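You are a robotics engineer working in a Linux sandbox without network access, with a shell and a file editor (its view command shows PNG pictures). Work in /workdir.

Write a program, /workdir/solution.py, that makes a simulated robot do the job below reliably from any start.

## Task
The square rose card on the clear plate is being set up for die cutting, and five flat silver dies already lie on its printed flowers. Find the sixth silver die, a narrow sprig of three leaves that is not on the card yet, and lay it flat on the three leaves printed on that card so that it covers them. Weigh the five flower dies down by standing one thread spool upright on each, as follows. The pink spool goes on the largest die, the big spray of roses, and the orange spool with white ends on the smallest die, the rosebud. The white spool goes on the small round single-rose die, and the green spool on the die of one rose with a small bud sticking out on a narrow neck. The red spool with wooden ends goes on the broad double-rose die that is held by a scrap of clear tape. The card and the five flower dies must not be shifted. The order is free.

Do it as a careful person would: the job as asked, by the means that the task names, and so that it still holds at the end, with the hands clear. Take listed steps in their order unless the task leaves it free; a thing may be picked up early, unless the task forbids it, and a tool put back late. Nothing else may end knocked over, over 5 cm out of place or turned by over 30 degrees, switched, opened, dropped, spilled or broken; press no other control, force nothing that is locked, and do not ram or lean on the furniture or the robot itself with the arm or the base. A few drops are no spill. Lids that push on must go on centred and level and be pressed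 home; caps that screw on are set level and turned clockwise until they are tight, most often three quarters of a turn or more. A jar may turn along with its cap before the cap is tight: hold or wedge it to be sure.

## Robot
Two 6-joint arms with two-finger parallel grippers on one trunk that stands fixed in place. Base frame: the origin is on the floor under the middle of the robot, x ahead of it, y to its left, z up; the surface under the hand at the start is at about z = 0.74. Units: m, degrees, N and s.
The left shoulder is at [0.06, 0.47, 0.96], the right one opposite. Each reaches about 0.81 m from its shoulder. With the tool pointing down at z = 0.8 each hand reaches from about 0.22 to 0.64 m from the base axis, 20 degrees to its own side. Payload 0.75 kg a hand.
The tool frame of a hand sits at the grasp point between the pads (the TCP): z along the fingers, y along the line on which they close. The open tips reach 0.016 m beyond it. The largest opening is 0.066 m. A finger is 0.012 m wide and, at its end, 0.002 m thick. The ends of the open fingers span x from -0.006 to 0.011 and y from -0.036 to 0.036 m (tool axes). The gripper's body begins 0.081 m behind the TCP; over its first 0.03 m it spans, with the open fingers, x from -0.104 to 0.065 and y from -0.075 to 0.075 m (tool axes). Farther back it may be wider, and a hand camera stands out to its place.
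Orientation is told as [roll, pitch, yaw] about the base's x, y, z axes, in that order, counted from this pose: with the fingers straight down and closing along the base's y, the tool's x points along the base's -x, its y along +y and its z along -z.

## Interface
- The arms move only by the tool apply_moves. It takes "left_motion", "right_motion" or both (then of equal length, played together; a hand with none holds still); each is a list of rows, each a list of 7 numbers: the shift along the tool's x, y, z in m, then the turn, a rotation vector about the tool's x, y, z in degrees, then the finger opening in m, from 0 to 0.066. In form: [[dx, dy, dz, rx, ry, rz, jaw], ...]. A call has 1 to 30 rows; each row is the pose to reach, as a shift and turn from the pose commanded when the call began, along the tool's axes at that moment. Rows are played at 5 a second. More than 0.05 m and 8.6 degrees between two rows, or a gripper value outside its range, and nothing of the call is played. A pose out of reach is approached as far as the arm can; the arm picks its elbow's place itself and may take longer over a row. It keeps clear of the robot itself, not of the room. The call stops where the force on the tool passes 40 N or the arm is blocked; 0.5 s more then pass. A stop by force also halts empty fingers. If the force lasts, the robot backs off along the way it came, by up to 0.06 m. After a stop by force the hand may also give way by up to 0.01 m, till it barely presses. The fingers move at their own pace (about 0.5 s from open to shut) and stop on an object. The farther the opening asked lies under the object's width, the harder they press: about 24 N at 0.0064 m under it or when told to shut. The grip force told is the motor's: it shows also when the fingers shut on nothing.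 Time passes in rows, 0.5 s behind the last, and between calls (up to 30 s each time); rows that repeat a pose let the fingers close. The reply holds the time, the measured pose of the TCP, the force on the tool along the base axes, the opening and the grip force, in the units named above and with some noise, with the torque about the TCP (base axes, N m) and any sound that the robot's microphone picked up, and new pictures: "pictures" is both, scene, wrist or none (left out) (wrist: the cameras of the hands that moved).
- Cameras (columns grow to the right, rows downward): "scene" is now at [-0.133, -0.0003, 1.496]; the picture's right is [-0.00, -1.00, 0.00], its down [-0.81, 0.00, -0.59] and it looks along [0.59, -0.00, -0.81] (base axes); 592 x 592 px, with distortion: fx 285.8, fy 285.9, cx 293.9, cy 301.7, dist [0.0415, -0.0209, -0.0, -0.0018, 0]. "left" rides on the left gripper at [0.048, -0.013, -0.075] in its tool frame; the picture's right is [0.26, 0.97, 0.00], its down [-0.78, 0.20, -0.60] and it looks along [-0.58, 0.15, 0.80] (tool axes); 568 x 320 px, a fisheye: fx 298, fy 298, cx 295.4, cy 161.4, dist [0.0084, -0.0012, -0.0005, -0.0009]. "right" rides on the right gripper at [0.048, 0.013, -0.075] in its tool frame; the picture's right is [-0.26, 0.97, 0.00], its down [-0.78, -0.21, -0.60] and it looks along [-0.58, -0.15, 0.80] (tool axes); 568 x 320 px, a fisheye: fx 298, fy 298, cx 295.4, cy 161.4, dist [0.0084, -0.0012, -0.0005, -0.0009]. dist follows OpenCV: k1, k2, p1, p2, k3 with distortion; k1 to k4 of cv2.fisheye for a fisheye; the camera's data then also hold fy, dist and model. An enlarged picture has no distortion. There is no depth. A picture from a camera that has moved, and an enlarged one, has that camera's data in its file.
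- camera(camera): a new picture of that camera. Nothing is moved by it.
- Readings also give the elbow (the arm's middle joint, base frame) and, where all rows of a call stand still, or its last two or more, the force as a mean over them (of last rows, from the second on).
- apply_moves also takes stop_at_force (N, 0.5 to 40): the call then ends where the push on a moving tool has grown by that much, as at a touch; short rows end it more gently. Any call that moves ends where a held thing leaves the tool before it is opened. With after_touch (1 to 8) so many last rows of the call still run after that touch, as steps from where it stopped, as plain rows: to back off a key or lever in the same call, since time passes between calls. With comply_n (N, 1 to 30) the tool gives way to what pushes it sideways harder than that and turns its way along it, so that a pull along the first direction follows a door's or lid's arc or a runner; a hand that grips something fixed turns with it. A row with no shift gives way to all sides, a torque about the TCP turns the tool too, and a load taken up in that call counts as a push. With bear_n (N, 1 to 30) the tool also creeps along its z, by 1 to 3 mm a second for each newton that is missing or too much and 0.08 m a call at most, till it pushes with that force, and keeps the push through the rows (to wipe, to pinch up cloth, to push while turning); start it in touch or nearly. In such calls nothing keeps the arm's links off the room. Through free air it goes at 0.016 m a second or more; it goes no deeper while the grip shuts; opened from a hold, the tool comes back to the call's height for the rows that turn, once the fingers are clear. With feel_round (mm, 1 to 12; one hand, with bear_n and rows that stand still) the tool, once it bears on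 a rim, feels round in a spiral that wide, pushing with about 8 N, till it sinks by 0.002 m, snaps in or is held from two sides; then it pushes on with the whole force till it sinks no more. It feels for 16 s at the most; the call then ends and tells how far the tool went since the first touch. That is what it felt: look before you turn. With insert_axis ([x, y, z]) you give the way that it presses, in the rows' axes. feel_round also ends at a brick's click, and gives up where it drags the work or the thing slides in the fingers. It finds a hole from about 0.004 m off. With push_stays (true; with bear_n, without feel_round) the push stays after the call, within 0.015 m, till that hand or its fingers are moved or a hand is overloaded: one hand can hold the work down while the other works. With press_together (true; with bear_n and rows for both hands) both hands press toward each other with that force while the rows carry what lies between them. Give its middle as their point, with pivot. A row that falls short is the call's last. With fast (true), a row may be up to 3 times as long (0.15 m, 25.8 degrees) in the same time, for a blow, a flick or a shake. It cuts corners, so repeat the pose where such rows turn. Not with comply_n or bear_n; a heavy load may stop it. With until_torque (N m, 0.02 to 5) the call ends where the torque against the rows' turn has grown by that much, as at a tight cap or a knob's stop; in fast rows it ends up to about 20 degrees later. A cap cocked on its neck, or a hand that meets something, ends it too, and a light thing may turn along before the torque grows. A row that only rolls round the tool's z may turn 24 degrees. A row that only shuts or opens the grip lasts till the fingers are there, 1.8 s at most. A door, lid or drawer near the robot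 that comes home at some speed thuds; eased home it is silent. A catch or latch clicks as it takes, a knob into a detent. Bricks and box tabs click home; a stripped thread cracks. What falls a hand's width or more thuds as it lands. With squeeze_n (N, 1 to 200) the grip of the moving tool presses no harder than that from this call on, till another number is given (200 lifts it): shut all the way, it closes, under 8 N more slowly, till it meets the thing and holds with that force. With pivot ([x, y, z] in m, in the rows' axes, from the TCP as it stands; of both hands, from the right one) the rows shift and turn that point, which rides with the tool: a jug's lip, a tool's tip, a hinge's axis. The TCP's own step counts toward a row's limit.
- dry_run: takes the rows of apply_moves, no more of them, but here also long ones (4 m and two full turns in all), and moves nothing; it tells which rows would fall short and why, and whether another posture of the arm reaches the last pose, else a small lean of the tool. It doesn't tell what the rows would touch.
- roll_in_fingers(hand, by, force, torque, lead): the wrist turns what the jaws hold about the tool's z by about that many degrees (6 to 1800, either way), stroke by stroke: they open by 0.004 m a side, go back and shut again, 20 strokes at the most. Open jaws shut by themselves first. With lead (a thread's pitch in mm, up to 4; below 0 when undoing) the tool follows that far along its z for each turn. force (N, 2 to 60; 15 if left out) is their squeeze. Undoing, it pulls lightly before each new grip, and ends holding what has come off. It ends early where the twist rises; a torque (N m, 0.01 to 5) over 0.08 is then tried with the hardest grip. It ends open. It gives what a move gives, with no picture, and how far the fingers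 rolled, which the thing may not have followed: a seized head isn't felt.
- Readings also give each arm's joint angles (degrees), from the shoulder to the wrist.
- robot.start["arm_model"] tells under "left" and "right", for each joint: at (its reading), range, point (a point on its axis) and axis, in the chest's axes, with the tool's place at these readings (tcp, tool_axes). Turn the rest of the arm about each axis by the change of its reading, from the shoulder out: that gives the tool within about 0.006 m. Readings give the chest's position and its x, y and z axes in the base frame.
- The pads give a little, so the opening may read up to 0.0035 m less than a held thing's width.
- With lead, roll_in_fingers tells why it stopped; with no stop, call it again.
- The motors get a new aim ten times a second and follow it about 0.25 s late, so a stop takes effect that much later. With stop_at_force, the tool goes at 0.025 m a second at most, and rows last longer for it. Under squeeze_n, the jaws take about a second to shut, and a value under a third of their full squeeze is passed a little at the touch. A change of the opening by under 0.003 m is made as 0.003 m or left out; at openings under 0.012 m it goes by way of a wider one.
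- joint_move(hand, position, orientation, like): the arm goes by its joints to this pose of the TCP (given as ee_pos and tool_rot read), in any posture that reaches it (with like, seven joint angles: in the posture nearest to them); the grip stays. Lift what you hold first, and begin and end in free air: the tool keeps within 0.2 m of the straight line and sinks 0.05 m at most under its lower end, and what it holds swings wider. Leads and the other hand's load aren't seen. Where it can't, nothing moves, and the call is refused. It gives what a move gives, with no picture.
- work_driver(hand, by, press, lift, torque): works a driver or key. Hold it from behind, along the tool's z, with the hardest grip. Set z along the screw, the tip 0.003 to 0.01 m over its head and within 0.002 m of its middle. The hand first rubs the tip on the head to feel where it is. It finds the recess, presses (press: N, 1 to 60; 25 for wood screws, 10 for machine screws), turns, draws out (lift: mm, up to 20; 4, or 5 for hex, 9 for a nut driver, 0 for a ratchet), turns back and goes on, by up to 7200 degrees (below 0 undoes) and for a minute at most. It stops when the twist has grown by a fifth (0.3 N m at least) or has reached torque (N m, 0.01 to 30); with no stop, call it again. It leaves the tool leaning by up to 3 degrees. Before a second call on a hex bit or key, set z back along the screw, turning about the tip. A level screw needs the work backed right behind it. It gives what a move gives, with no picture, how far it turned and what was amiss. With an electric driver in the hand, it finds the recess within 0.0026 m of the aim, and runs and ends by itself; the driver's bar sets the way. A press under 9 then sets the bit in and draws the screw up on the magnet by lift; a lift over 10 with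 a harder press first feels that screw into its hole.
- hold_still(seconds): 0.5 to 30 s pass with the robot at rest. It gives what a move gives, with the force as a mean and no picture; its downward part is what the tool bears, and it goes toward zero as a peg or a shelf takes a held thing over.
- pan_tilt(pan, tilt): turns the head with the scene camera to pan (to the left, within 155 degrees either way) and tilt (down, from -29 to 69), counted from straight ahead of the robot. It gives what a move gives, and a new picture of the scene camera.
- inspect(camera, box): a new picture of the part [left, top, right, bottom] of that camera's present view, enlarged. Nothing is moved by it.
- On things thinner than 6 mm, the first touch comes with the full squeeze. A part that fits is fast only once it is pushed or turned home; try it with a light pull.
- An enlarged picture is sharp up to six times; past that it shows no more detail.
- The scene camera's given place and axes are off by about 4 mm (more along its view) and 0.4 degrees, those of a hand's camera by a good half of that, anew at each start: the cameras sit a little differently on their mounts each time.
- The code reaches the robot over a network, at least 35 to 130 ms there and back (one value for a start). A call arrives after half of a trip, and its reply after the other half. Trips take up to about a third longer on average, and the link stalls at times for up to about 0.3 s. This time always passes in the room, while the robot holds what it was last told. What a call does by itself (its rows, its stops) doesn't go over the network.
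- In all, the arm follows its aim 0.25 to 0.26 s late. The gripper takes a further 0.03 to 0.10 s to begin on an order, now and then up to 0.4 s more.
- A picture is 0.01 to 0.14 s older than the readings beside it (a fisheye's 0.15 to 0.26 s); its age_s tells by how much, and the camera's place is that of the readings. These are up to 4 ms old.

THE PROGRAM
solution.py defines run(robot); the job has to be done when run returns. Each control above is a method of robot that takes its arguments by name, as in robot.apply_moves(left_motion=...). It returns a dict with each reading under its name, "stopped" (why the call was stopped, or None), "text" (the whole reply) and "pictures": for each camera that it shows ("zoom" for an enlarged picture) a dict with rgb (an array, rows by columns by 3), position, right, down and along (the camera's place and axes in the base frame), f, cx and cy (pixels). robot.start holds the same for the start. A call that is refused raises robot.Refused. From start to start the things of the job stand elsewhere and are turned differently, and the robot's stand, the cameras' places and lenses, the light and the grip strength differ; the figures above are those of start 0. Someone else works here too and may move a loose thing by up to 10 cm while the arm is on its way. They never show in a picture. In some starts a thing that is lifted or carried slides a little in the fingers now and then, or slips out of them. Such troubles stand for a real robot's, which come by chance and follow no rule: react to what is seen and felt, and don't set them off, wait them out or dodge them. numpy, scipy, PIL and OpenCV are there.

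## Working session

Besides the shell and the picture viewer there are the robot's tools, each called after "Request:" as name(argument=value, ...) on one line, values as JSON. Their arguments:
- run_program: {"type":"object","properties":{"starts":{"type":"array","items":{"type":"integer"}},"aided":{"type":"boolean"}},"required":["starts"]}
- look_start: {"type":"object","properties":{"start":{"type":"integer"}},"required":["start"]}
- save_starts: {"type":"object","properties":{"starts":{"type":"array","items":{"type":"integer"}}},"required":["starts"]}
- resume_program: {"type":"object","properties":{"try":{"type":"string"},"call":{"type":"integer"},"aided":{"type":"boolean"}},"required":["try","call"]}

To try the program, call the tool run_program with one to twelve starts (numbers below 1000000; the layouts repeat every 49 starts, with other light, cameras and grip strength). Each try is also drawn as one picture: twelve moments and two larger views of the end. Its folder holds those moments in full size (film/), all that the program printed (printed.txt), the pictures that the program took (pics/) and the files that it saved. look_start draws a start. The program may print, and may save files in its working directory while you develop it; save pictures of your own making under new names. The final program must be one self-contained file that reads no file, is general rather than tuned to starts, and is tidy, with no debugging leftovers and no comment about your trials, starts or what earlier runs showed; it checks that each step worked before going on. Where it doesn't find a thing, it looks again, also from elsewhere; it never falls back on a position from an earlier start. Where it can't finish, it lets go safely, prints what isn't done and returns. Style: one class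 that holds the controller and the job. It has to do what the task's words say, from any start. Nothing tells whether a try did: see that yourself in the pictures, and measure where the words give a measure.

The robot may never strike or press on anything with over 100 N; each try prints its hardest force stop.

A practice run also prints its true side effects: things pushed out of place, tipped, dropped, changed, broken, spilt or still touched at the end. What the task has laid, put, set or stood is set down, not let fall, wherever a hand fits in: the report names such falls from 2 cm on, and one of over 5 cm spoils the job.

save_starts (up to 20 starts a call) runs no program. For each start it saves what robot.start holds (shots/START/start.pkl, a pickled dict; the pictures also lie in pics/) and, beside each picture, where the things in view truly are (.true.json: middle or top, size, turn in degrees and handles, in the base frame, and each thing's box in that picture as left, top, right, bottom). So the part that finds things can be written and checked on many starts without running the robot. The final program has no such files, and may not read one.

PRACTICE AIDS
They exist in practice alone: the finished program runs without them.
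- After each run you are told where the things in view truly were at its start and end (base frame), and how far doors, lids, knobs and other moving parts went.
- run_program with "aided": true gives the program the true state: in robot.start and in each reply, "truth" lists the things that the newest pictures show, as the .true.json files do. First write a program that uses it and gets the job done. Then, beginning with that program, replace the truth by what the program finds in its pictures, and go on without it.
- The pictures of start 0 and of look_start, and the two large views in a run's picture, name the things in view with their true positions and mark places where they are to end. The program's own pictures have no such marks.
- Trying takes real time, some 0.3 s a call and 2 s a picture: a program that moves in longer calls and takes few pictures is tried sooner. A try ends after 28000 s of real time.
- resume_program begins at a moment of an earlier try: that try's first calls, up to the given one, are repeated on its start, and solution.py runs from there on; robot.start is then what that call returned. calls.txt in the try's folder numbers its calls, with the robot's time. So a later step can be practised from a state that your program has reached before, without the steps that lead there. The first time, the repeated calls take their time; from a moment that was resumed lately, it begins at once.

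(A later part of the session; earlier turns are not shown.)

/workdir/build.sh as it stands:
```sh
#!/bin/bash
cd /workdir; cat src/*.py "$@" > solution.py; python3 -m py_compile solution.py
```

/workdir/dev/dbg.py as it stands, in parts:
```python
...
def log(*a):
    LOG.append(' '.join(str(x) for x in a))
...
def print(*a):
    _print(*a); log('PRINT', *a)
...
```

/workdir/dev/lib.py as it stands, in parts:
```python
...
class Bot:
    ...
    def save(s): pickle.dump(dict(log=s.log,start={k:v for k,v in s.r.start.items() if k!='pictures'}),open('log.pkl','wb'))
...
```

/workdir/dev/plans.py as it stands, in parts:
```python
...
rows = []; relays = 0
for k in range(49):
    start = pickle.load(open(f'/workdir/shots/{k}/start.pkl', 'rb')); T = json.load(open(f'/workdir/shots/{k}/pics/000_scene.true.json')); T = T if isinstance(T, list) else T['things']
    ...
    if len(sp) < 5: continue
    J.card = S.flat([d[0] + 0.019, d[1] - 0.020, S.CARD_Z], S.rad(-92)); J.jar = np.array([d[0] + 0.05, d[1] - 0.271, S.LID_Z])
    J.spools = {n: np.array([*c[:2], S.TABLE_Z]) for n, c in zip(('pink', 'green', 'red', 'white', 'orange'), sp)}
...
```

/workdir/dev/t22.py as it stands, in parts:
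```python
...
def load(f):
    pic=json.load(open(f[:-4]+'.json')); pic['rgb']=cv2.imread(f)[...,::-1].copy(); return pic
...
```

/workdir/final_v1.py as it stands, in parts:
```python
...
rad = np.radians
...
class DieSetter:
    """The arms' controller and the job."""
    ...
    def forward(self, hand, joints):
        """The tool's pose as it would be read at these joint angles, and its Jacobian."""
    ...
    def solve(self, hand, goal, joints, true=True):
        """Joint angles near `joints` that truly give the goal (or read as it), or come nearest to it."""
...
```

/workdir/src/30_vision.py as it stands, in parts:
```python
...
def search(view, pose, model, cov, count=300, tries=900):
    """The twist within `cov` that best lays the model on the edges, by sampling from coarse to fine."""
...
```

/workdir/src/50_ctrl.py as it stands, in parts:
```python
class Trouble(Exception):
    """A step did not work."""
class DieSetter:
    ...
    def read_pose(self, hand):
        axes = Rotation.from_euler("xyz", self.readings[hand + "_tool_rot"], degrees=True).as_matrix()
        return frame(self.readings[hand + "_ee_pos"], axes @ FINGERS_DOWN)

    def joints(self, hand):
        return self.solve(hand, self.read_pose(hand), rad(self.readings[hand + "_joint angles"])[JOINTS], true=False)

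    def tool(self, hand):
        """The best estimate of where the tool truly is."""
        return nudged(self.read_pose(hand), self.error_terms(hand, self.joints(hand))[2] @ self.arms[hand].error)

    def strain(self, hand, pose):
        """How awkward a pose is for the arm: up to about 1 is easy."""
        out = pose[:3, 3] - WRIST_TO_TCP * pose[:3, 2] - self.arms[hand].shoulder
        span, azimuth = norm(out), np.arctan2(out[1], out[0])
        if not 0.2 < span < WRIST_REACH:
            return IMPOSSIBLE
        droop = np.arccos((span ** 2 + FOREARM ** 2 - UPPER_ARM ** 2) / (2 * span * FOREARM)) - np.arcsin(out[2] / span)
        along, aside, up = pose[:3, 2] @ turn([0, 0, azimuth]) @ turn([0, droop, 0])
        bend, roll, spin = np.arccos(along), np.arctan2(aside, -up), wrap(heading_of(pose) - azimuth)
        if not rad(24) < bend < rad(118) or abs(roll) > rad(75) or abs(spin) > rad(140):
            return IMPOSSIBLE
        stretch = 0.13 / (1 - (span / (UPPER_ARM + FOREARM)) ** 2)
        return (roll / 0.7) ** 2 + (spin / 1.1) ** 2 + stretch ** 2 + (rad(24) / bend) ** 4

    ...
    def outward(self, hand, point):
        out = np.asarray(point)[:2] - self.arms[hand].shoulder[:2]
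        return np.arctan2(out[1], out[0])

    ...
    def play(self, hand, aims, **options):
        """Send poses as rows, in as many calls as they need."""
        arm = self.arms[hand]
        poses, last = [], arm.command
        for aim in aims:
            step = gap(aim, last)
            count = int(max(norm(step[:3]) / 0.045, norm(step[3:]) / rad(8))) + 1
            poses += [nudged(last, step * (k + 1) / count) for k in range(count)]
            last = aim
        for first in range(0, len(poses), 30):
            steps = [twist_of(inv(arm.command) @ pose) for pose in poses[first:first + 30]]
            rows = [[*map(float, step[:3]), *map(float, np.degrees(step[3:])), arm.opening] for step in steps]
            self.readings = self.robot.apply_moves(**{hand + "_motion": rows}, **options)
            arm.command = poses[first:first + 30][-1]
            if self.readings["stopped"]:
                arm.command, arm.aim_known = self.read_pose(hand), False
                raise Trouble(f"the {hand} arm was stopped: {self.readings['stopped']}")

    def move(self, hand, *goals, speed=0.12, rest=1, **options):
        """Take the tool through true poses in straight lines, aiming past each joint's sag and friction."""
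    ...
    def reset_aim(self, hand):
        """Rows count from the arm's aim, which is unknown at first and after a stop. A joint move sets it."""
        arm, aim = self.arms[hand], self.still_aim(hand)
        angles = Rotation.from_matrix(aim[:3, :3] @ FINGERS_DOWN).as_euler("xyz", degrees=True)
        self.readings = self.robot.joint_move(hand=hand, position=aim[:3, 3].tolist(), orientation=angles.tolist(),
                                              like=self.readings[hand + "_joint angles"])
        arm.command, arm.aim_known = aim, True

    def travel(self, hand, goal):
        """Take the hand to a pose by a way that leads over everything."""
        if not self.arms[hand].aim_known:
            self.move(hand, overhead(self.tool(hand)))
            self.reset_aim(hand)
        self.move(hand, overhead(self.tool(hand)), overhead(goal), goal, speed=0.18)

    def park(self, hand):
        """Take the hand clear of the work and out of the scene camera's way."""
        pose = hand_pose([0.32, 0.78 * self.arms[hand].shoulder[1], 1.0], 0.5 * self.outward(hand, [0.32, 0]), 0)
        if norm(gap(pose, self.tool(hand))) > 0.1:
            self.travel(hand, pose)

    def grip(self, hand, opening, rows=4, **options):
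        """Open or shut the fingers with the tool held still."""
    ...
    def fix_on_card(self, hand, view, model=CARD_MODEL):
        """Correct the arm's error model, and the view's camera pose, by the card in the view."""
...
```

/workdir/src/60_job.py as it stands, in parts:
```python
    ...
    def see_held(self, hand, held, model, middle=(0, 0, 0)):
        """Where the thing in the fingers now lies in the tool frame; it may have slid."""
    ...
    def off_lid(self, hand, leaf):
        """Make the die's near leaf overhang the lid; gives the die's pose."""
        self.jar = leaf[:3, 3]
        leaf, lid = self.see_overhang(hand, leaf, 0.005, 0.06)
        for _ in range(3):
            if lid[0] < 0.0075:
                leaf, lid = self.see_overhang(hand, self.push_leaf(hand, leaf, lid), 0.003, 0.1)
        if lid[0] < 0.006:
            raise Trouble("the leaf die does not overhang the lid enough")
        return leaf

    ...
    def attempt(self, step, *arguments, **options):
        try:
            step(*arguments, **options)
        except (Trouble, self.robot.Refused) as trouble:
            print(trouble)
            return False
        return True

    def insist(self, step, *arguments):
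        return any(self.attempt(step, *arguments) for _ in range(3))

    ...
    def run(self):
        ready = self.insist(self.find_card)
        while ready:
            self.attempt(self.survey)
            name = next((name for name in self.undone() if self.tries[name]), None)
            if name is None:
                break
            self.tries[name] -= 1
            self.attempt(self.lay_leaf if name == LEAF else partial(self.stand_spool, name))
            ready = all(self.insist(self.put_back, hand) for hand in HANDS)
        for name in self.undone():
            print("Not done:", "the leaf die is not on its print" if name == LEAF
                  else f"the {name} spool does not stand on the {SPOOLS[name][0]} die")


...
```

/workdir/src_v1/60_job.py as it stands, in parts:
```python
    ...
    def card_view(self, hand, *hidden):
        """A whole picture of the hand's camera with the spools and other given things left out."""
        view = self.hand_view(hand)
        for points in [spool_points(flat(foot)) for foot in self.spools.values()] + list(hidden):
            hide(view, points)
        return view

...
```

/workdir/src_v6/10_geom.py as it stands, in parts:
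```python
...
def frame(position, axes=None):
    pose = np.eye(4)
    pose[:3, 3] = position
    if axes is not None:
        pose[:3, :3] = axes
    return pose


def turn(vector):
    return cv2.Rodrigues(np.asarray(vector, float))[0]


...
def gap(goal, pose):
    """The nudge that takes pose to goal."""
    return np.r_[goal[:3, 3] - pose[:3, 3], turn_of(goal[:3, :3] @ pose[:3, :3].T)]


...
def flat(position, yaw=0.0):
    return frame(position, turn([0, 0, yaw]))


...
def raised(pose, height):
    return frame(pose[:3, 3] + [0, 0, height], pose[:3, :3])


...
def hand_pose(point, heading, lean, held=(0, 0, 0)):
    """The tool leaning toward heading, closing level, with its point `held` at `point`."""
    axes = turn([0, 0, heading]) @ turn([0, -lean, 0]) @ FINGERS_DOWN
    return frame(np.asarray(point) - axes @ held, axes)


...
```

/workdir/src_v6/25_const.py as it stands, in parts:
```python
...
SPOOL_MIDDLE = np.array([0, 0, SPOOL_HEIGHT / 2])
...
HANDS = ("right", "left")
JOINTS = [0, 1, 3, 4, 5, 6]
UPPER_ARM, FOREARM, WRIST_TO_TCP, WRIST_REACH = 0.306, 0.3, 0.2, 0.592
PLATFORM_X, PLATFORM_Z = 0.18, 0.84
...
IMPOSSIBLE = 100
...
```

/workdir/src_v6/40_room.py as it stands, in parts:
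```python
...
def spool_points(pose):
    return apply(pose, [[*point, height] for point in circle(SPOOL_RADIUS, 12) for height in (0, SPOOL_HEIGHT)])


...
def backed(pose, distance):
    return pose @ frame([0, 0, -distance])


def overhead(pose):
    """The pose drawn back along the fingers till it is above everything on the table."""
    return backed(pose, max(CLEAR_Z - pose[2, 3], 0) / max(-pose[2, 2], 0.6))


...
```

```bash
cd /workdir && sed -i "s|S.rad(-92))|S.rad(-2))|" dev/plans.py && sed -i "s|for k in range(49):|for k in range(int(sys.argv[3]), 49, 2):|" dev/plans.py && (python3 dev/plans.py final_v1.py 42 0 > p0.txt & python3 dev/plans.py final_v1.py 42 1 > p1.txt; wait; cat p0.txt p1.txt)
```

```text
0 [0.49 0.  ] leaf l22 e59 | wL l30 e35 c7 | rL l18 e39 c4 | oR l14 e45 c2 | pL l14 e46 c3 | gR l10 e52 c2
2 [0.44 0.  ] leaf l22 e72 | wR l26 e37 c4 | rL l18 e56 c4 | oR l14 e60 c2 | pL l10 e54 c3 | gR l14 e69 c3
6 [0.49 0.  ] leaf l22 e59 | wL l30 e35 c7 | rL l18 e38 c3 | oR l14 e45 c2 | pL l14 e46 c2 | gR l14 e58 c2
8 [0.54 0.05] leaf l32 e43 | wL l34 e41 c8 | rL l22 e42 c3 | oR l30 e38 c5 | pL l14 e46 c3 | gL l22 e44 c2
10 [0.49 0.  ] leaf l22 e59 | wL l30 e35 c7 | rL l18 e39 c3 | oR l14 e45 c1 | pL l14 e46 c3 | gR l10 e52 c2
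12 [0.49 0.  ] leaf l22 e59 | wL l30 e35 c7 | rL l18 e39 c2 | oR l18 e52 c1 | pL l14 e46 c3 | gR l14 e58 c2
14 [0.49 0.05] leaf l24 e48 | wL l22 e39 c4 | rL l14 e47 c3 | oR l22 e42 c2 | pL l10 e55 c2 | gR l18 e47 c2
16 [0.49 0.  ] leaf l22 e59 | wL l30 e35 c7 | rL l18 e39 c3 | oR l14 e45 c2 | pL l14 e46 c2 | gR l10 e52 c2
18 [0.49 0.  ] leaf l22 e59 | wL l30 e35 c6 | rL l18 e39 c3 | oR l14 e45 c2 | pL l14 e46 c3 | gR l14 e58 c2
20 [0.44 0.  ] leaf l22 e72 | wL l22 e39 c4 | rL l18 e56 c3 | oR l14 e60 c1 | pL l10 e54 c3 | gR l14 e69 c2
22 [0.49 0.  ] leaf l22 e59 | wL l30 e35 c7 | rL l18 e38 c3 | oR l14 e45 c1 | pL l14 e46 c2 | gR l10 e52 c2
24 [0.49 0.  ] leaf l22 e59 | wL l30 e35 c7 | rL l18 e39 c3 | oR l14 e45 c1 | pL l14 e46 c3 | gR l10 e52 c2
26 [0.49 0.05] leaf l24 e48 | wL l22 e40 c4 | rL l14 e47 c2 | oR l22 e42 c3 | pL l10 e55 c2 | gR l18 e47 c2
28 [ 0.54 -0.05] leaf l22 e57 | wL l14 e56 c1 | wR l26 e35 c4 | rL l38 e36 c10 | oR l14 e43 c2 | pR l26 e45 c3 | gR l14 e59 c2
30 [0.54 0.05] leaf l32 e43 | wL l30 e33 c7 | rL l22 e42 c4 | oR l30 e38 c5 | pL l14 e46 c3 | gR l22 e39 c4
32 [0.49 0.  ] leaf l22 e59 | wL l30 e35 c6 | rL l18 e39 c3 | oR l18 e52 c1 | pL l14 e46 c3 | gR l10 e52 c2
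34 [0.54 0.05] leaf l32 e43 | wL l30 e33 c7 | rL l22 e42 c3 | oR l30 e38 c5 | pL l14 e46 c3 | gR l22 e39 c4
36 [0.44 0.  ] leaf l22 e72 | wL l22 e39 c4 | rL l18 e56 c4 | oR l14 e60 c2 | pL l10 e54 c3 | gR l14 e69 c4
38 [0.49 0.05] leaf l24 e48 | wL l22 e40 c5 | rL l14 e47 c2 | oR l22 e42 c2 | pL l10 e55 c3 | gR l18 e47 c2
40 [0.49 0.  ] leaf l22 e60 | wR l30 e35 c5 | rL l18 e39 c3 | oR l18 e52 c2 | pL l14 e46 c3 | gR l10 e52 c2
42 [0.44 0.  ] leaf l22 e72 | wL l22 e39 c4 | rL l18 e56 c3 | oR l18 e65 c2 | pL l18 e65 c5 | gR l14 e69 c2
44 [0.49 0.05] leaf l24 e48 | wL l22 e39 c4 | rL l14 e47 c2 | oR l22 e42 c3 | pL l6 e47 c3 | gR l14 e40 c3
46 [0.54 0.05] leaf l32 e43 | wL l34 e41 c7 | rL l22 e42 c3 | oL l30 e41 c5 | pL l14 e46 c3 | gL l26 e44 c3
48 [0.49 0.  ] leaf l22 e60 | wL l30 e35 c6 | rL l18 e39 c3 | oR l18 e52 c2 | pL l14 e46 c2 | gR l10 e52 c2
relays 2 elbow [33. 33. 35. 35. 35. 35. 35. 35. 35. 35. 35. 35. 35. 35. 36. 37. 38. 38.
 38. 38. 38. 39. 39. 39. 39. 39. 39. 39. 39. 39.]
1 [ 0.49 -0.05] leaf l22 e71 | wL l10 e82 c1 | wR l22 e48 c2 | rR l26 e39 c6 | oR l14 e60 c1 | pL l22 e42 c4 | gR l10 e66 c2
3 [0.49 0.05] leaf l24 e48 | wL l22 e40 c4 | rL l14 e47 c2 | oR l22 e42 c2 | pL l10 e55 c2 | gR l14 e40 c3
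5 [0.49 0.  ] leaf l22 e59 | wL l30 e35 c7 | rL l18 e39 c3 | oR l18 e52 c1 | pL l14 e46 c3 | gR l10 e52 c2
7 [0.44 0.  ] leaf l22 e72 | wL l22 e39 c5 | rL l14 e49 c2 | oR l14 e60 c1 | pL l10 e54 c3 | gR l14 e69 c2
9 [0.49 0.  ] leaf l22 e60 | wL l30 e35 c7 | rL l18 e39 c3 | oR l18 e52 c1 | pL l14 e46 c2 | gR l10 e52 c2
13 [0.44 0.  ] leaf l22 e72 | wL l22 e40 c4 | rL l14 e49 c2 | oR l14 e60 c1 | pL l14 e60 c4 | gR l14 e69 c2
15 [ 0.54 -0.05] leaf l22 e57 | wL l14 e67 c1 | wR l26 e35 c4 | rL l38 e36 c9 | oR l18 e50 c1 | pL l30 e39 c6 | gR l10 e52 c2
17 [0.49 0.05] leaf l24 e48 | wL l22 e40 c4 | rL l14 e47 c2 | oR l22 e42 c3 | pL l10 e55 c2 | gL l18 e53 c2
21 [0.54 0.05] leaf l32 e43 | wL l34 e41 c7 | rL l22 e43 c3 | oR l30 e38 c5 | pL l14 e46 c3 | gL l22 e44 c2
23 [0.44 0.  ] leaf l22 e72 | wL l22 e39 c4 | rL l18 e56 c3 | oR l14 e60 c1 | pL l10 e54 c2 | gR l14 e69 c4
25 [ 0.54 -0.05] leaf l22 e57 | wL l14 e67 c1 | wR l26 e35 c4 | rL l38 e36 c9 | oR l14 e43 c2 | pL l30 e39 c6 | gR l14 e59 c2
27 [0.44 0.  ] leaf l22 e72 | wL l22 e39 c4 | rL l14 e49 c2 | oR l14 e60 c2 | pL l14 e60 c3 | gR l10 e65 c2
29 [0.49 0.05] leaf l24 e48 | wL l22 e40 c5 | rL l14 e47 c2 | oL l22 e44 c3 | pL l10 e55 c3 | gR l14 e40 c2
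31 [0.49 0.  ] leaf l22 e59 | wL l30 e35 c7 | rL l18 e38 c3 | oR l18 e52 c1 | pL l14 e46 c3 | gR l10 e52 c2
33 [0.49 0.  ] leaf l22 e59 | wL l30 e35 c6 | rL l18 e39 c3 | oR l18 e52 c1 | pL l14 e46 c3 | gR l10 e52 c2
35 [ 0.49 -0.05] leaf l22 e71 | wL l10 e53 c1 | wR l18 e41 c2 | rL l26 e35 c5 | oR l10 e54 c1 | pR l18 e47 c2 | gR l10 e66 c2
39 [0.44 0.  ] leaf l22 e72 | wL l22 e39 c4 | rL l18 e56 c3 | oR l14 e60 c2 | pL l10 e54 c3 | gR l10 e65 c2
41 [0.49 0.  ] leaf l22 e59 | wL l30 e35 c7 | rL l18 e39 c3 | oR l18 e52 c1 | pL l14 e46 c2 | gR l14 e58 c2
43 [ 0.49 -0.05] leaf l22 e71 | wL l10 e60 c1 | wR l18 e41 c2 | rL l26 e35 c5 | oR l14 e60 c1 | pR l22 e51 c2 | gR l10 e66 c2
45 [0.49 0.05] leaf l24 e48 | wL l22 e39 c4 | rL l14 e47 c2 | oR l22 e42 c3 | pL l10 e55 c2 | gR l18 e47 c2
47 [ 0.49 -0.05] leaf l22 e71 | wL l10 e91 c2 | wR l22 e48 c2 | rL l26 e35 c5 | oR l14 e60 c1 | pL l22 e42 c4 | gR l10 e66 c2
relays 7 elbow [35. 35. 35. 35. 35. 35. 35. 35. 35. 35. 36. 36. 38. 38. 39. 39. 39. 39.
 39. 39. 39. 39. 39. 39. 39. 39. 40. 40. 40. 40.]
```

```bash
cd /workdir && cat > dev/t23.py <<'EOF'
import sys, json, pickle, importlib.util, numpy as np, types
spec = importlib.util.spec_from_file_location('S', 'final_v1.py'); S = importlib.util.module_from_spec(spec); spec.loader.exec_module(S)
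np.set_printoptions(precision=3, suppress=True)
start = pickle.load(open('/workdir/shots/41/start.pkl', 'rb'))
J = S.DieSetter(types.SimpleNamespace(start=start)); a = J.arms['left']
print(a.points, a.axes, a.tool, np.degrees(a.zero), sep='\n')
for e in (0, 10, 20, 25, 30, 35, 40, 45, 50, 60, 70):
    q = S.rad([43.5, 60.7, e, -3.3, 73.9, -1.3]); P, Jm = J.forward('left', q)
    w = P[:3, 3] - 0.2 * P[:3, 2]; span = S.norm(w - a.shoulder)
    F = [np.linalg.solve(Jm.T, np.eye(6)[k])[:3] for k in (1, 2, 4)]
    print(e, 'span %.3f' % span, 'theta %.1f' % np.degrees(2 * np.arccos(min(span / 0.606, 1))), P[:3, 3], [round(S.norm(f), 1) for f in F])
EOF
python3 dev/t23.py; grep "route" runs/064*/log.txt
```

```text
[[0.06  0.47  0.912]
 [0.06  0.47  0.96 ]
 [0.154 0.349 1.225]
 [0.276 0.191 1.206]
 [0.337 0.112 1.196]
 [0.336 0.113 1.091]]
[[ 0.     0.    -1.   ]
 [ 0.791  0.612  0.   ]
 [ 0.791  0.612  0.   ]
 [-0.609  0.787  0.095]
 [ 0.791  0.612 -0.001]
 [ 0.009 -0.009  1.   ]]
[[-1.     0.001 -0.008  0.335]
 [ 0.001  1.     0.009  0.114]
 [ 0.008  0.009 -1.     0.996]
 [ 0.     0.     0.     1.   ]]
[52.26 18.9  76.54  0.07 85.3  52.17]
0 span 0.603 theta 12.1 [ 0.571 -0.     1.062] [np.float64(16.8), np.float64(33.7), np.float64(17.1)]
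10 span 0.606 theta 4.5 [0.568 0.003 0.992] [np.float64(150.8), np.float64(304.6), np.float64(153.5)]
20 span 0.604 theta 9.7 [0.555 0.015 0.923] [np.float64(21.5), np.float64(43.2), np.float64(21.9)]
25 span 0.601 theta 14.4 [0.546 0.024 0.891] [np.float64(13.7), np.float64(27.6), np.float64(14.0)]
30 span 0.598 theta 19.2 [0.534 0.035 0.859] [np.float64(10.2), np.float64(20.3), np.float64(10.4)]
35 span 0.593 theta 24.1 [0.521 0.047 0.829] [np.float64(8.1), np.float64(16.0), np.float64(8.3)]
40 span 0.587 theta 29.0 [0.506 0.062 0.801] [np.float64(6.8), np.float64(13.3), np.float64(6.9)]
45 span 0.580 theta 34.0 [0.489 0.078 0.774] [np.float64(5.9), np.float64(11.4), np.float64(6.0)]
50 span 0.571 theta 38.9 [0.47  0.096 0.75 ] [np.float64(5.2), np.float64(10.0), np.float64(5.3)]
60 span 0.552 theta 48.9 [0.429 0.135 0.709] [np.float64(4.3), np.float64(8.0), np.float64(4.4)]
70 span 0.528 theta 58.9 [0.383 0.178 0.678] [np.float64(3.8), np.float64(6.7), np.float64(3.9)]
route c58 t82 white left cost 6.3 [ 30.  -91.1] [541.2  -9.6 746.5]
route c92 t132 red left cost 2.7 [ 18.  -77.6] [530.3  46.7 746.5]
route c117 t164 orange right cost 1.4 [18.  83.1] [492.5 -40.3 746.5]
route c142 t198 pink left cost 2.1 [ 14.  -59.9] [468.7  26.9 746.5]
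route c166 t230 green right cost 1.5 [14.  52.6] [443.8 -37.4 746.5]
```

```bash
cd /workdir && sed -n 175,200p runs/063_start237/calls.txt | tr '\n' ';'; python3 - <<'EOF'
from PIL import Image, ImageDraw
import os, json
d='/workdir/runs/063_start237/pics/'
calls=[l.split() for l in open('/workdir/runs/063_start237/calls.txt')]
pc=[int(c[0]) for c in calls if c[3] in('inspect','camera')]
fs=[f for f in sorted(os.listdir(d)) if f.endswith('png')][3:]
print(len(pc),len(fs))
m=dict(zip(pc,fs))
sel=[c for c in pc if c in (113,115,118) or 165<=c<=186][:15]
W=Image.new('RGB',(400*5,320*3))
for i,c in enumerate(sel):
    im=Image.open(d+m[c]).convert('RGB'); im=im.crop((84,0,484,320)) if im.size==(568,320) else im.resize((320,320)); ImageDraw.Draw(im).text((4,4),str(c),fill='yellow'); W.paste(im,(400*(i%5),320*(i//5)))
W.save('/workdir/m.png')
EOF
```

```text
175 250.4 s inspect;176 251.7 s apply_moves;177 252.7 s apply_moves;178 253.6 s apply_moves;179 254.6 s apply_moves;180 255.6 s apply_moves;181 256.6 s apply_moves;182 257.6 s apply_moves;183 258.6 s apply_moves;184 259.5 s apply_moves;185 260.5 s apply_moves;186 261.5 s apply_moves;187 262.5 s apply_moves;188 264.1 s apply_moves;189 266.5 s apply_moves;190 266.5 s camera;191 270.5 s apply_moves;192 270.6 s inspect;193 271.2 s inspect;194 274.3 s apply_moves;195 274.4 s camera;196 276.8 s apply_moves;197 276.8 s camera;198 279.2 s apply_moves;199 279.3 s camera;200 281.2 s apply_moves;88 88
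```

View /workdir/m.png

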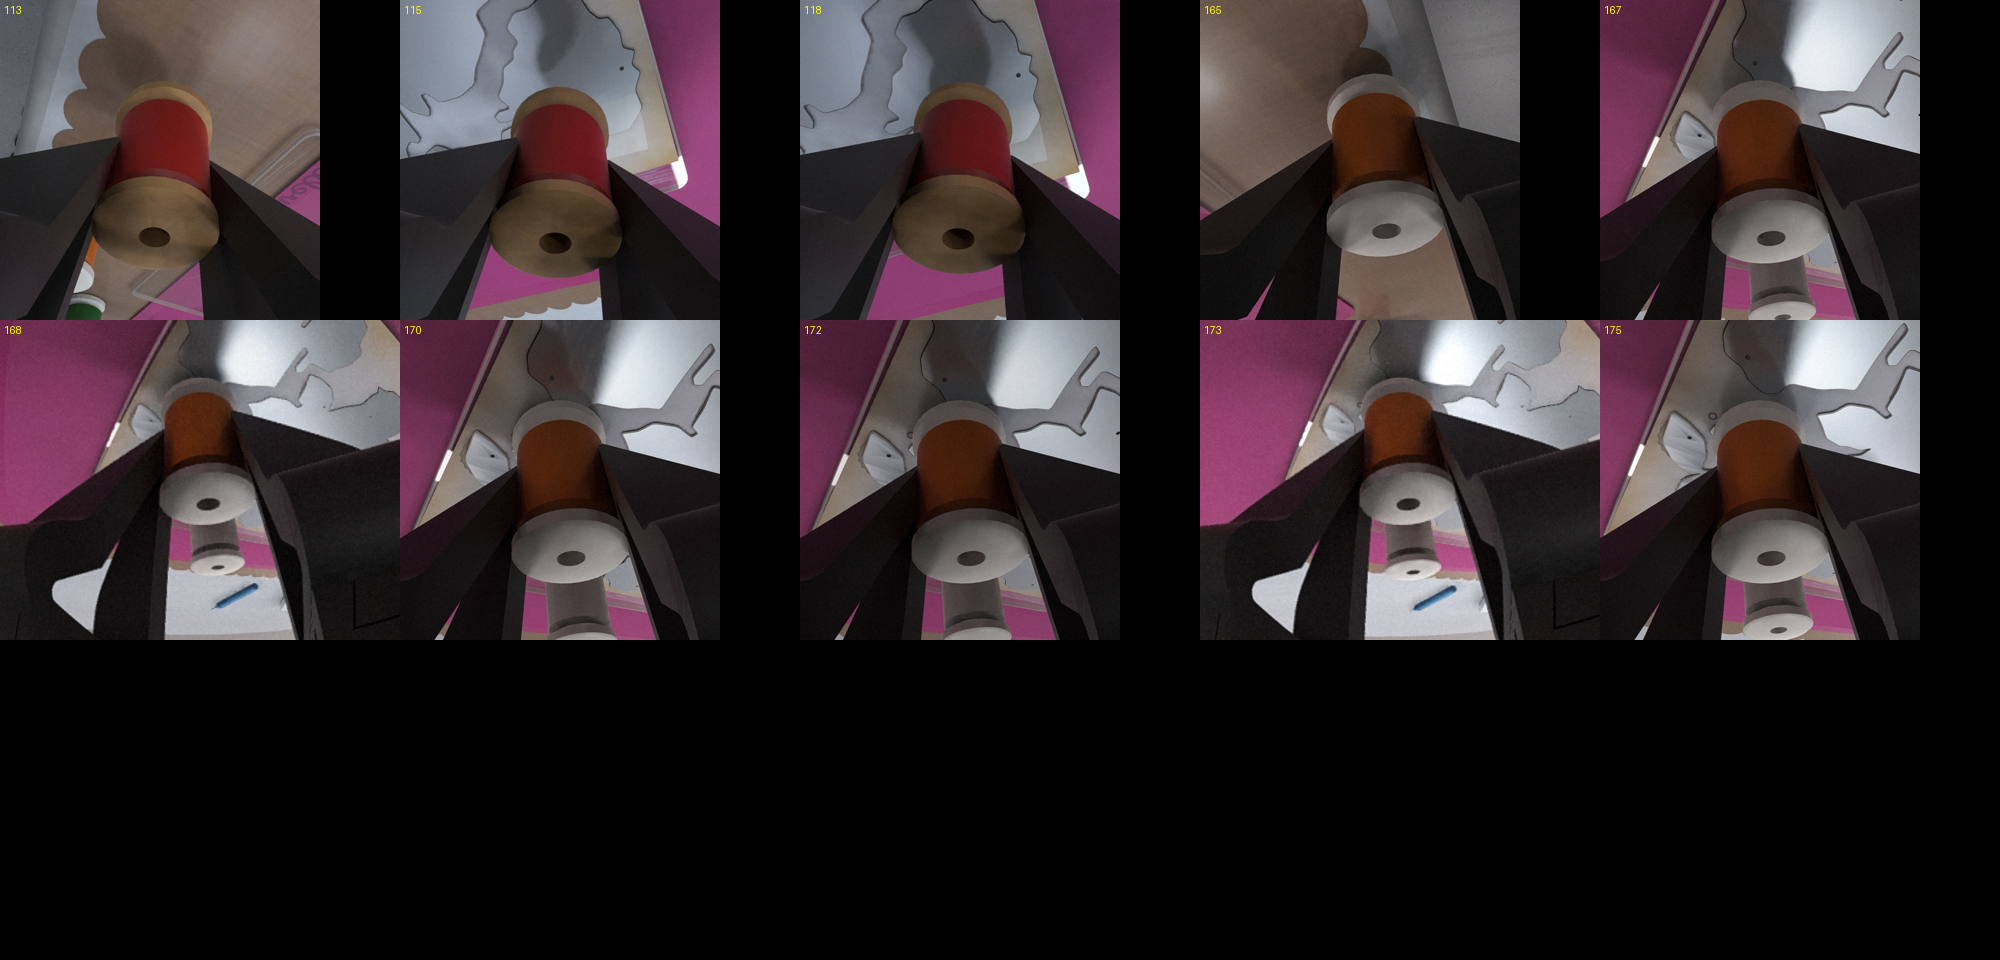

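```bash
cd /workdir && cat > dev/x12.py <<'EOF'

def _run(robot):
    J = DieSetter(robot)
    for hand in HANDS: J.park(hand)
    G = hand_pose([0.45, -0.15, 0.95], 0.6, 0.3)
    J.travel('right', G); log('RES before', gap(G, J.tool('right'))[:3] * 1000); J.park('right')
    J.attempt(J.move, 'left', raised(J.tool('left'), 0.04), stop_at_force=0.5)
    J.travel('right', G); log('RES after left stop', gap(G, J.tool('right'))[:3] * 1000)
    J.reset_aim('right'); J.park('right'); J.reset_aim('left')
    J.travel('right', G); log('RES after reset', gap(G, J.tool('right'))[:3] * 1000)
EOF
./build.sh dev/dbg.py dev/x12.py; awk '{printf "%s:%s:%s ", $1,$2,substr($4,1,3)}' runs/063_start240/calls.txt | cut -d' ' -f110-150
python3 - <<'EOF'
import re,glob,numpy as np
M=[]
for f in glob.glob('/workdir/runs/0[45]*/log.txt')[:30]:
    for l in open(f):
        m=re.search(r'move c\d+ t\d+ . to \[(.*?)\] miss \[(.*?)\]',l)
        if m: M.append([float(x) for x in m.group(1).split()]+[float(x) for x in m.group(2).split()])
M=np.array(M); n=np.linalg.norm(M[:,3:],axis=1)
for nm,s in (('high',M[:,2]>850),('low',M[:,2]<=850)): print(nm,s.sum(),np.percentile(n[s],[50,90,99,99.9,100]).round(1))
EOF
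```

```text
110:149.0:app 111:149.0:ins 112:150.3:app 113:151.3:app 114:152.3:app 115:153.8:app 116:156.2:app 117:156.3:cam 118:160.1:app 119:160.1:ins 120:160.7:ins 121:165.1:app 122:165.1:cam 123:167.8:app 124:167.8:cam 125:170.2:app 126:170.2:cam 127:172.2:app 128:173.9:app 129:174.0:ins 130:177.5:app 131:177.6:ins 132:177.9:cam 133:179.9:app 134:180.0:ins 135:181.2:app 136:182.2:app 137:183.2:app 138:184.1:app 139:185.1:app 140:186.7:app 141:189.1:app 142:189.1:cam 143:193.1:app 144:193.1:ins 145:193.7:ins 146:196.5:app 147:196.6:cam 148:198.9:app 149:199.0:cam 150:201.4:app
high 686 [ 1.8  3.5 18.3 25.  25.2]
low 1086 [ 1.6  4.3 10.5 12.5 12.7]
```

Request:
run_program(starts=[237], aided=true)

```text
start 237: the program ran to its end; ended at 26 s after 14 calls; force stops 0; side effects: none; picture: runs/068_start237/film.png
truly, at the start (base frame, m): leaf trio die middle [0.521, -0.251, 0.837], turned -90.0 degrees; leaves printed on the pink topper top [0.525, -0.056, 0.746], turned -92.0 degrees; thread spool middle [0.373, 0.201, 0.762], turned 174.0 degrees; rose spray die middle [0.47, 0.021, 0.746], turned -92.0 degrees; thread spool middle [0.334, -0.113, 0.762], turned -78.0 degrees; rose and bud die middle [0.444, -0.038, 0.746], turned -92.0 degrees; thread spool middle [0.307, 0.07, 0.762], turned 166.0 degrees; double rose die middle [0.528, 0.043, 0.746], turned -92.0 degrees; thread spool middle [0.446, 0.232, 0.762], turned -149.0 degrees; single rose die middle [0.54, -0.014, 0.746], turned -92.0 degrees; thread spool middle [0.297, -0.002, 0.762], turned 79.0 degrees; rosebud die middle [0.492, -0.048, 0.746], turned -92.0 degrees; brown non-stick liner middle [0.474, 0.034, 0.74], turned -90.0 degrees; scored cutting plate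 middle [0.468, 0.001, 0.744], turned -91.0 degrees; bead jar lid middle [0.52, -0.25, 0.829], turned -90.0 degrees; pink rose topper card middle [0.489, 0.001, 0.746], turned -92.0 degrees
truly, at the end (base frame, m): leaf trio die middle [0.521, -0.251, 0.837], turned -90.0 degrees; leaves printed on the pink topper top [0.525, -0.056, 0.746], turned -92.0 degrees; thread spool middle [0.373, 0.201, 0.762], turned 174.0 degrees; rose spray die middle [0.47, 0.021, 0.746], turned -92.0 degrees; thread spool middle [0.334, -0.113, 0.762], turned -78.0 degrees; rose and bud die middle [0.444, -0.038, 0.746], turned -92.0 degrees; thread spool middle [0.307, 0.07, 0.762], turned 166.0 degrees; double rose die middle [0.528, 0.043, 0.746], turned -92.0 degrees; thread spool middle [0.446, 0.232, 0.762], turned -149.0 degrees; single rose die middle [0.54, -0.014, 0.746], turned -92.0 degrees; thread spool middle [0.297, -0.002, 0.762], turned 79.0 degrees; rosebud die middle [0.492, -0.048, 0.746], turned -92.0 degrees; bead jar lid middle [0.52, -0.25, 0.829], turned -90.0 degrees; bead jar middle [0.52, -0.25, 0.786], turned -90.0 degrees; scored cutting plate middle [0.468, 0.001, 0.744], turned -91.0 degrees; pink rose topper card middle [0.489, 0.001, 0.746], turned -92.0 degrees
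the left arm was stopped: stopped in row 2 (left hand): the force on the tool changed by as much as was asked; the commanded pose now lies on the row's line, as far along as the tool got
```

```bash
cd /workdir && grep "RES\|PRINT" $(ls -d runs/* | tail -1)/log.txt | cut -c1-250
```

```text
RES before [-1.5  1.3  3.1]
PRINT the left arm was stopped: stopped in row 2 (left hand): the force on the tool changed by as much as was asked; the commanded pose now lies on the row's line, as far along as the tool got
RES after left stop [-3.9 -2.8  4.2]
RES after reset [0.2 1.5 1.6]
```

```bash
cd /workdir && cat > dev/x12.py <<'EOF'

def _run(robot):
    J = DieSetter(robot); J.arms['left'].opening = 0.038
    J.reset_aim('right'); J.reset_aim('left')
    P = J.tool('right'); G = hand_pose([0.4, -0.27, 0.95], 0.6, 0.3)
    J.travel('right', G); log('RES before', gap(G, J.tool('right'))[:3] * 1000); J.travel('right', P)
    for k in range(6):
        if not J.attempt(J.move, 'left', raised(J.tool('left'), 0.02 * (-1) ** k), speed=0.04): break
    J.travel('right', G); log('RES after left stop', gap(G, J.tool('right'))[:3] * 1000)
    J.reset_aim('right'); J.travel('right', P)
    J.travel('right', G); log('RES after reset', gap(G, J.tool('right'))[:3] * 1000)
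EOF
./build.sh dev/dbg.py dev/x12.py
```

```text
(no output)
```

Request:
resume_program(try="063_start237", call=126, aided=true)

```text
start 237: the program ran to its end; ended at 204 s after 17 calls; force stops 0; side effects: none; picture: runs/069_start237/film.png
truly, at the start (base frame, m): leaf trio die middle [0.521, -0.251, 0.837], turned -90.0 degrees; leaves printed on the pink topper top [0.525, -0.056, 0.746], turned -92.0 degrees; thread spool middle [0.373, 0.201, 0.762], turned 174.0 degrees; rose spray die middle [0.47, 0.021, 0.746], turned -92.0 degrees; thread spool middle [0.334, -0.113, 0.762], turned -78.0 degrees; rose and bud die middle [0.444, -0.038, 0.746], turned -92.0 degrees; thread spool middle [0.307, 0.07, 0.762], turned 166.0 degrees; double rose die middle [0.528, 0.043, 0.746], turned -92.0 degrees; thread spool middle [0.446, 0.232, 0.762], turned -149.0 degrees; single rose die middle [0.54, -0.014, 0.746], turned -92.0 degrees; thread spool middle [0.297, -0.002, 0.762], turned 79.0 degrees; rosebud die middle [0.492, -0.048, 0.746], turned -92.0 degrees; brown non-stick liner middle [0.474, 0.034, 0.74], turned -90.0 degrees; scored cutting plate middle [0.468, 0.001, 0.744], turned -91.0 degrees; bead jar lid middle [0.52, -0.25, 0.829], turned -90.0 degrees; pink rose topper card middle [0.489, 0.001, 0.746], turned -92.0 degrees
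truly, at the end (base frame, m): leaf trio die middle [0.524, -0.055, 0.746], turned -93.0 degrees; leaves printed on the pink topper top [0.525, -0.056, 0.746], turned -92.0 degrees; thread spool middle [0.373, 0.201, 0.762], turned 174.0 degrees; rose spray die middle [0.47, 0.021, 0.746], turned -92.0 degrees; thread spool middle [0.334, -0.113, 0.762], turned -78.0 degrees; rose and bud die middle [0.444, -0.038, 0.746], turned -92.0 degrees; thread spool middle [0.529, 0.046, 0.768], turned -158.0 degrees; double rose die middle [0.528, 0.043, 0.746], turned -92.0 degrees; thread spool middle [0.54, -0.012, 0.768], turned -120.0 degrees; single rose die middle [0.54, -0.014, 0.746], turned -92.0 degrees; thread spool middle [0.297, -0.002, 0.762], turned 79.0 degrees; rosebud die middle [0.492, -0.048, 0.746], turned -92.0 degrees; low-tack tape piece middle [0.545, 0.059, 0.746], turned -90.0 degrees; pink silicone mat middle [0.508, 0.012, 0.741], turned -90.0 degrees; brown non-stick liner middle [0.474, 0.034, 0.74], turned -90.0 degrees; pink rose topper card middle [0.489, 0.001, 0.746], turned -92.0 degrees
```

```bash
cd /workdir && grep "RES" $(ls -d runs/* | tail -1)/log.txt | cut -c1-250; cat > dev/strip.py <<'EOF'
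import os, sys
from PIL import Image, ImageDraw
run, lo, hi = sys.argv[1], int(sys.argv[2]), int(sys.argv[3]); d = run + '/pics/'
calls = [l.split() for l in open(run + '/calls.txt')]
pc = [int(c[0]) for c in calls if c[3] in ('inspect', 'camera')]
m = dict(zip(pc, [f for f in sorted(os.listdir(d)) if f.endswith('png')][3:]))
sel = [c for c in pc if lo <= c <= hi][:8]
W = Image.new('RGB', (400 * min(len(sel), 4), 320 * ((len(sel) + 3) // 4)))
for i, c in enumerate(sel):
    im = Image.open(d + m[c]).convert('RGB'); im = im.crop((84, 0, 484, 320)) if im.size == (568, 320) else im.resize((320, 320))
    ImageDraw.Draw(im).text((4, 4), str(c), fill='yellow'); W.paste(im, (400 * (i % 4), 320 * (i // 4)))
W.save('/workdir/m.png')
EOF
python3 dev/strip.py runs/063_start240 131 142
```

```text
RES before [-1.6  1.2 -1.2]
RES after left stop [-0.1 -1.3 -1.2]
RES after reset [-1.6 -0.4  2. ]
```

View /workdir/m.png

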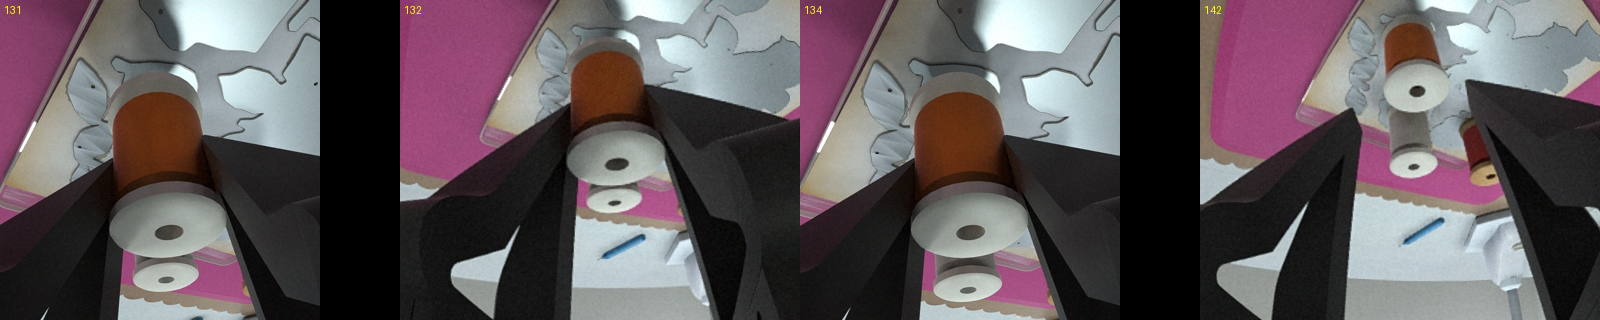

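```bash
cd /workdir && python3 - <<'EOF'
def sub(p, a, b):
    s=open(p).read(); assert s.count(a)==1, (p,a); open(p,'w').write(s.replace(a,b))
sub('src/50_ctrl.py','''                arm.command, arm.aim_known = self.read_pose(hand), False
                raise''','''                for side in HANDS:
                    self.arms[side].command, self.arms[side].aim_known = self.read_pose(side), False
                raise''')
sub('src/50_ctrl.py','''        """How awkward a pose is for the arm: up to about 1 is easy."""''','''        """How awkward a pose is: up to about 1 is easy. On a stretched arm, friction reads as a large force."""''')
sub('src/50_ctrl.py','stretch ** 2 + (rad(24)','stretch ** 3 + (rad(24)')
sub('src/25_const.py','0.306, 0.3, 0.2, 0.592','0.306, 0.3, 0.2, 0.584')
sub('src/50_ctrl.py','''        """Take the hand to a pose by a way that leads over everything."""
        if not self.arms[hand].aim_known:
            self.move(hand, overhead(self.tool(hand)))
            self.reset_aim(hand)
        self.move(hand, overhead(self.tool(hand)), overhead(goal), goal, speed=0.18)
''','''        """Take the hand to a pose by a way that leads over everything."""
        arm = self.arms[hand]
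        if not arm.aim_known:
            self.move(hand, overhead(self.tool(hand)))
            self.reset_aim(hand)
        self.move(hand, overhead(self.tool(hand)), overhead(goal), goal, speed=0.18)
        if norm(gap(goal, self.tool(hand))[:3]) > 0.008:
            arm.aim_known = False
            raise Trouble(f"the {hand} hand did not arrive")
''')
sub('src/60_job.py','''        for _ in range(3):
            held = self.see_held(hand, held, spool_model, SPOOL_MIDDLE)
            self.fix_on_card(hand, self.card_view(hand, spool_points(self.tool(hand) @ held)))
''','''        for _ in range(3):
            held = self.see_held(hand, held, spool_model, SPOOL_MIDDLE)
            if self.strain(hand, overhead(flat(goal, heading) @ inv(held))) >= IMPOSSIBLE:
                raise Trouble(f"the {name} spool has slid too far in the fingers")
            self.fix_on_card(hand, self.card_view(hand, spool_points(self.tool(hand) @ held)))
''')
sub('src/60_job.py','''            ready = all(self.insist(self.put_back, hand) for hand in HANDS)
''','''            ready = all(self.insist(step, hand) for step in (self.put_back, self.park) for hand in HANDS)
''')
EOF
grep -n "def run" -A 18 src/60_job.py | head -22; cat dev/x11.py; cat dev/drift.py
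```

```text
417:    def run(self):
418-        ready = self.insist(self.find_card)
419-        while ready:
420-            self.attempt(self.survey)
421-            name = next((name for name in self.undone() if self.tries[name]), None)
422-            if name is None:
423-                break
424-            self.tries[name] -= 1
425-            self.attempt(self.lay_leaf if name == LEAF else partial(self.stand_spool, name))
426-            ready = all(self.insist(step, hand) for step in (self.put_back, self.park) for hand in HANDS)
427-        for name in self.undone():
428-            print("Not done:", "the leaf die is not on its print" if name == LEAF
429-                  else f"the {name} spool does not stand on the {SPOOLS[name][0]} die")
430-
431-
432:def run(robot):
433-    DieSetter(robot).run()

# injected faults: the n-th carry ends in a fault
FAULTS = {1: 'blind', 3: 'blind', 4: 'slip', 6: 'slipend', 9: 'slip'}
_carry, COUNT = DieSetter.carry, [0]
def carry(self, hand, goal, load):
    COUNT[0] += 1; fault = FAULTS.get(COUNT[0]); log('CARRY', COUNT[0], fault)
    if fault == 'slip':
        start = self.tool(hand); goal = nudged(start, gap(goal, start) * 0.35)
    _carry(self, hand, goal, load)
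    if fault == 'blind': raise Trouble('injected: not seen')
    if fault:
        arm = self.arms[hand]; arm.opening = 0.032; self.play(hand, [arm.command] * 2); arm.opening = 0.0; self.play(hand, [arm.command] * 4)
        self.readings['stopped'] = 'injected: the held thing left the tool'; log('opening after slip', self.opening(hand))
        raise Trouble('injected slip')
DieSetter.carry = carry
def _run(robot):
    J = DieSetter(robot)
    J.find_card(); J.survey(); J.calibrate('right')
    log('bare print gives a die:', J.attempt(J.see_fallen, 'right', J.leaf_goal()[:3, 3]))
    J.run()
import sys,re,numpy as np
np.set_printoptions(precision=1,suppress=True)
R=[]
for d in sys.argv[1:]:
    L=[l for l in open(d+'/log.txt').read().splitlines() if 'TRUE' not in l]
    H=[];first=None
    for i,l in enumerate(L):
        if 'see_held' in l and 'leaf' in L[i-1]:
            H.append(np.array(re.search(r'\[(.*?)\]',l)[1].split(),float))
            if first is None: first=np.array(re.search(r'd \[(.*?)\]',L[i-2])[1].split(),float)
        if 'release' in l:
            m=next(x for x in L[i:] if ' leaf ' in x); e=np.array(re.search(r'd \[(.*?)\]',m)[1].split(),float); break
    ray=np.array([-.55,-.17,.82])
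    R.append([first@[.85,.1,-.5],(H[-1]-H[0])@ray,e[0],e[1]])
    print(d[-3:],np.array(R[-1]),end=' | ')
R=np.array(R); print(); print(R.mean(0),R.std(0)); print(np.corrcoef(R.T).round(2))
```

```bash
cd /workdir && python3 - <<'EOF'
def sub(p, a, b):
    s=open(p).read(); assert s.count(a)==1, (p,a); open(p,'w').write(s.replace(a,b))
sub('src/50_ctrl.py','''    def travel(self, hand, goal):
        """Take the hand to a pose by''','''    def fly(self, hand, goal):
        """Take the hand to a pose by''')
sub('src/50_ctrl.py','''            self.travel(hand, pose)

''','''            self.fly(hand, pose)

    def travel(self, hand, goal):
        """Take the hand to a pose over the table, with the other hand parked."""
        self.park(HANDS[hand == HANDS[0]])
        self.fly(hand, goal)

''')
sub('src/60_job.py','''            ready = all(self.insist(step, hand) for step in (self.put_back, self.park) for hand in HANDS)
''','''            ready = all(self.insist(self.put_back, hand) for hand in HANDS)
''')
sub('src/60_job.py','            self.attempt(self.survey)\n','            self.insist(self.survey)\n')
EOF
sed -i 's/self.park(HANDS\[hand == HANDS\[0\]\])/self.park("left" if hand == "right" else "right")/' src/50_ctrl.py
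cat > dev/x13.py <<'EOF'

# after the red spool: stretch the arm till a real force stop comes
_stand, DONE = DieSetter.stand_spool, []
def stand_spool(self, name):
    _stand(self, name)
    if name == 'red' and not DONE:
        DONE.append(1); hand = 'left'; self.move(hand, overhead(self.tool(hand)))
        T = self.tool(hand); out = np.array([*turn([0, 0, self.outward(hand, T[:3, 3])])[:2, 0], 0])
        P = min((frame(d * out) @ T for d in np.arange(0, 0.06, 0.001)), key=lambda P: abs(self.solve(hand, P, self.joints(hand))[2] - rad(26)))
        before = self.arms['right'].command
        try:
            for k in range(8): self.move(hand, backed(P, 0.02 * (k % 2)), speed=0.04)
        except Trouble:
            A = self.arms['right']; keep = A.command; A.command = before; A.aim_known = True
            G = hand_pose([0.36, -0.3, 0.97], 0.5, 0.2); self.move('right', G); log('RES old aim after stop', gap(G, self.tool('right'))[:3] * 1000)
            A.aim_known = False
            raise
DieSetter.stand_spool = stand_spool
EOF
./build.sh dev/dbg.py dev/x13.py
```

```text
(no output)
```

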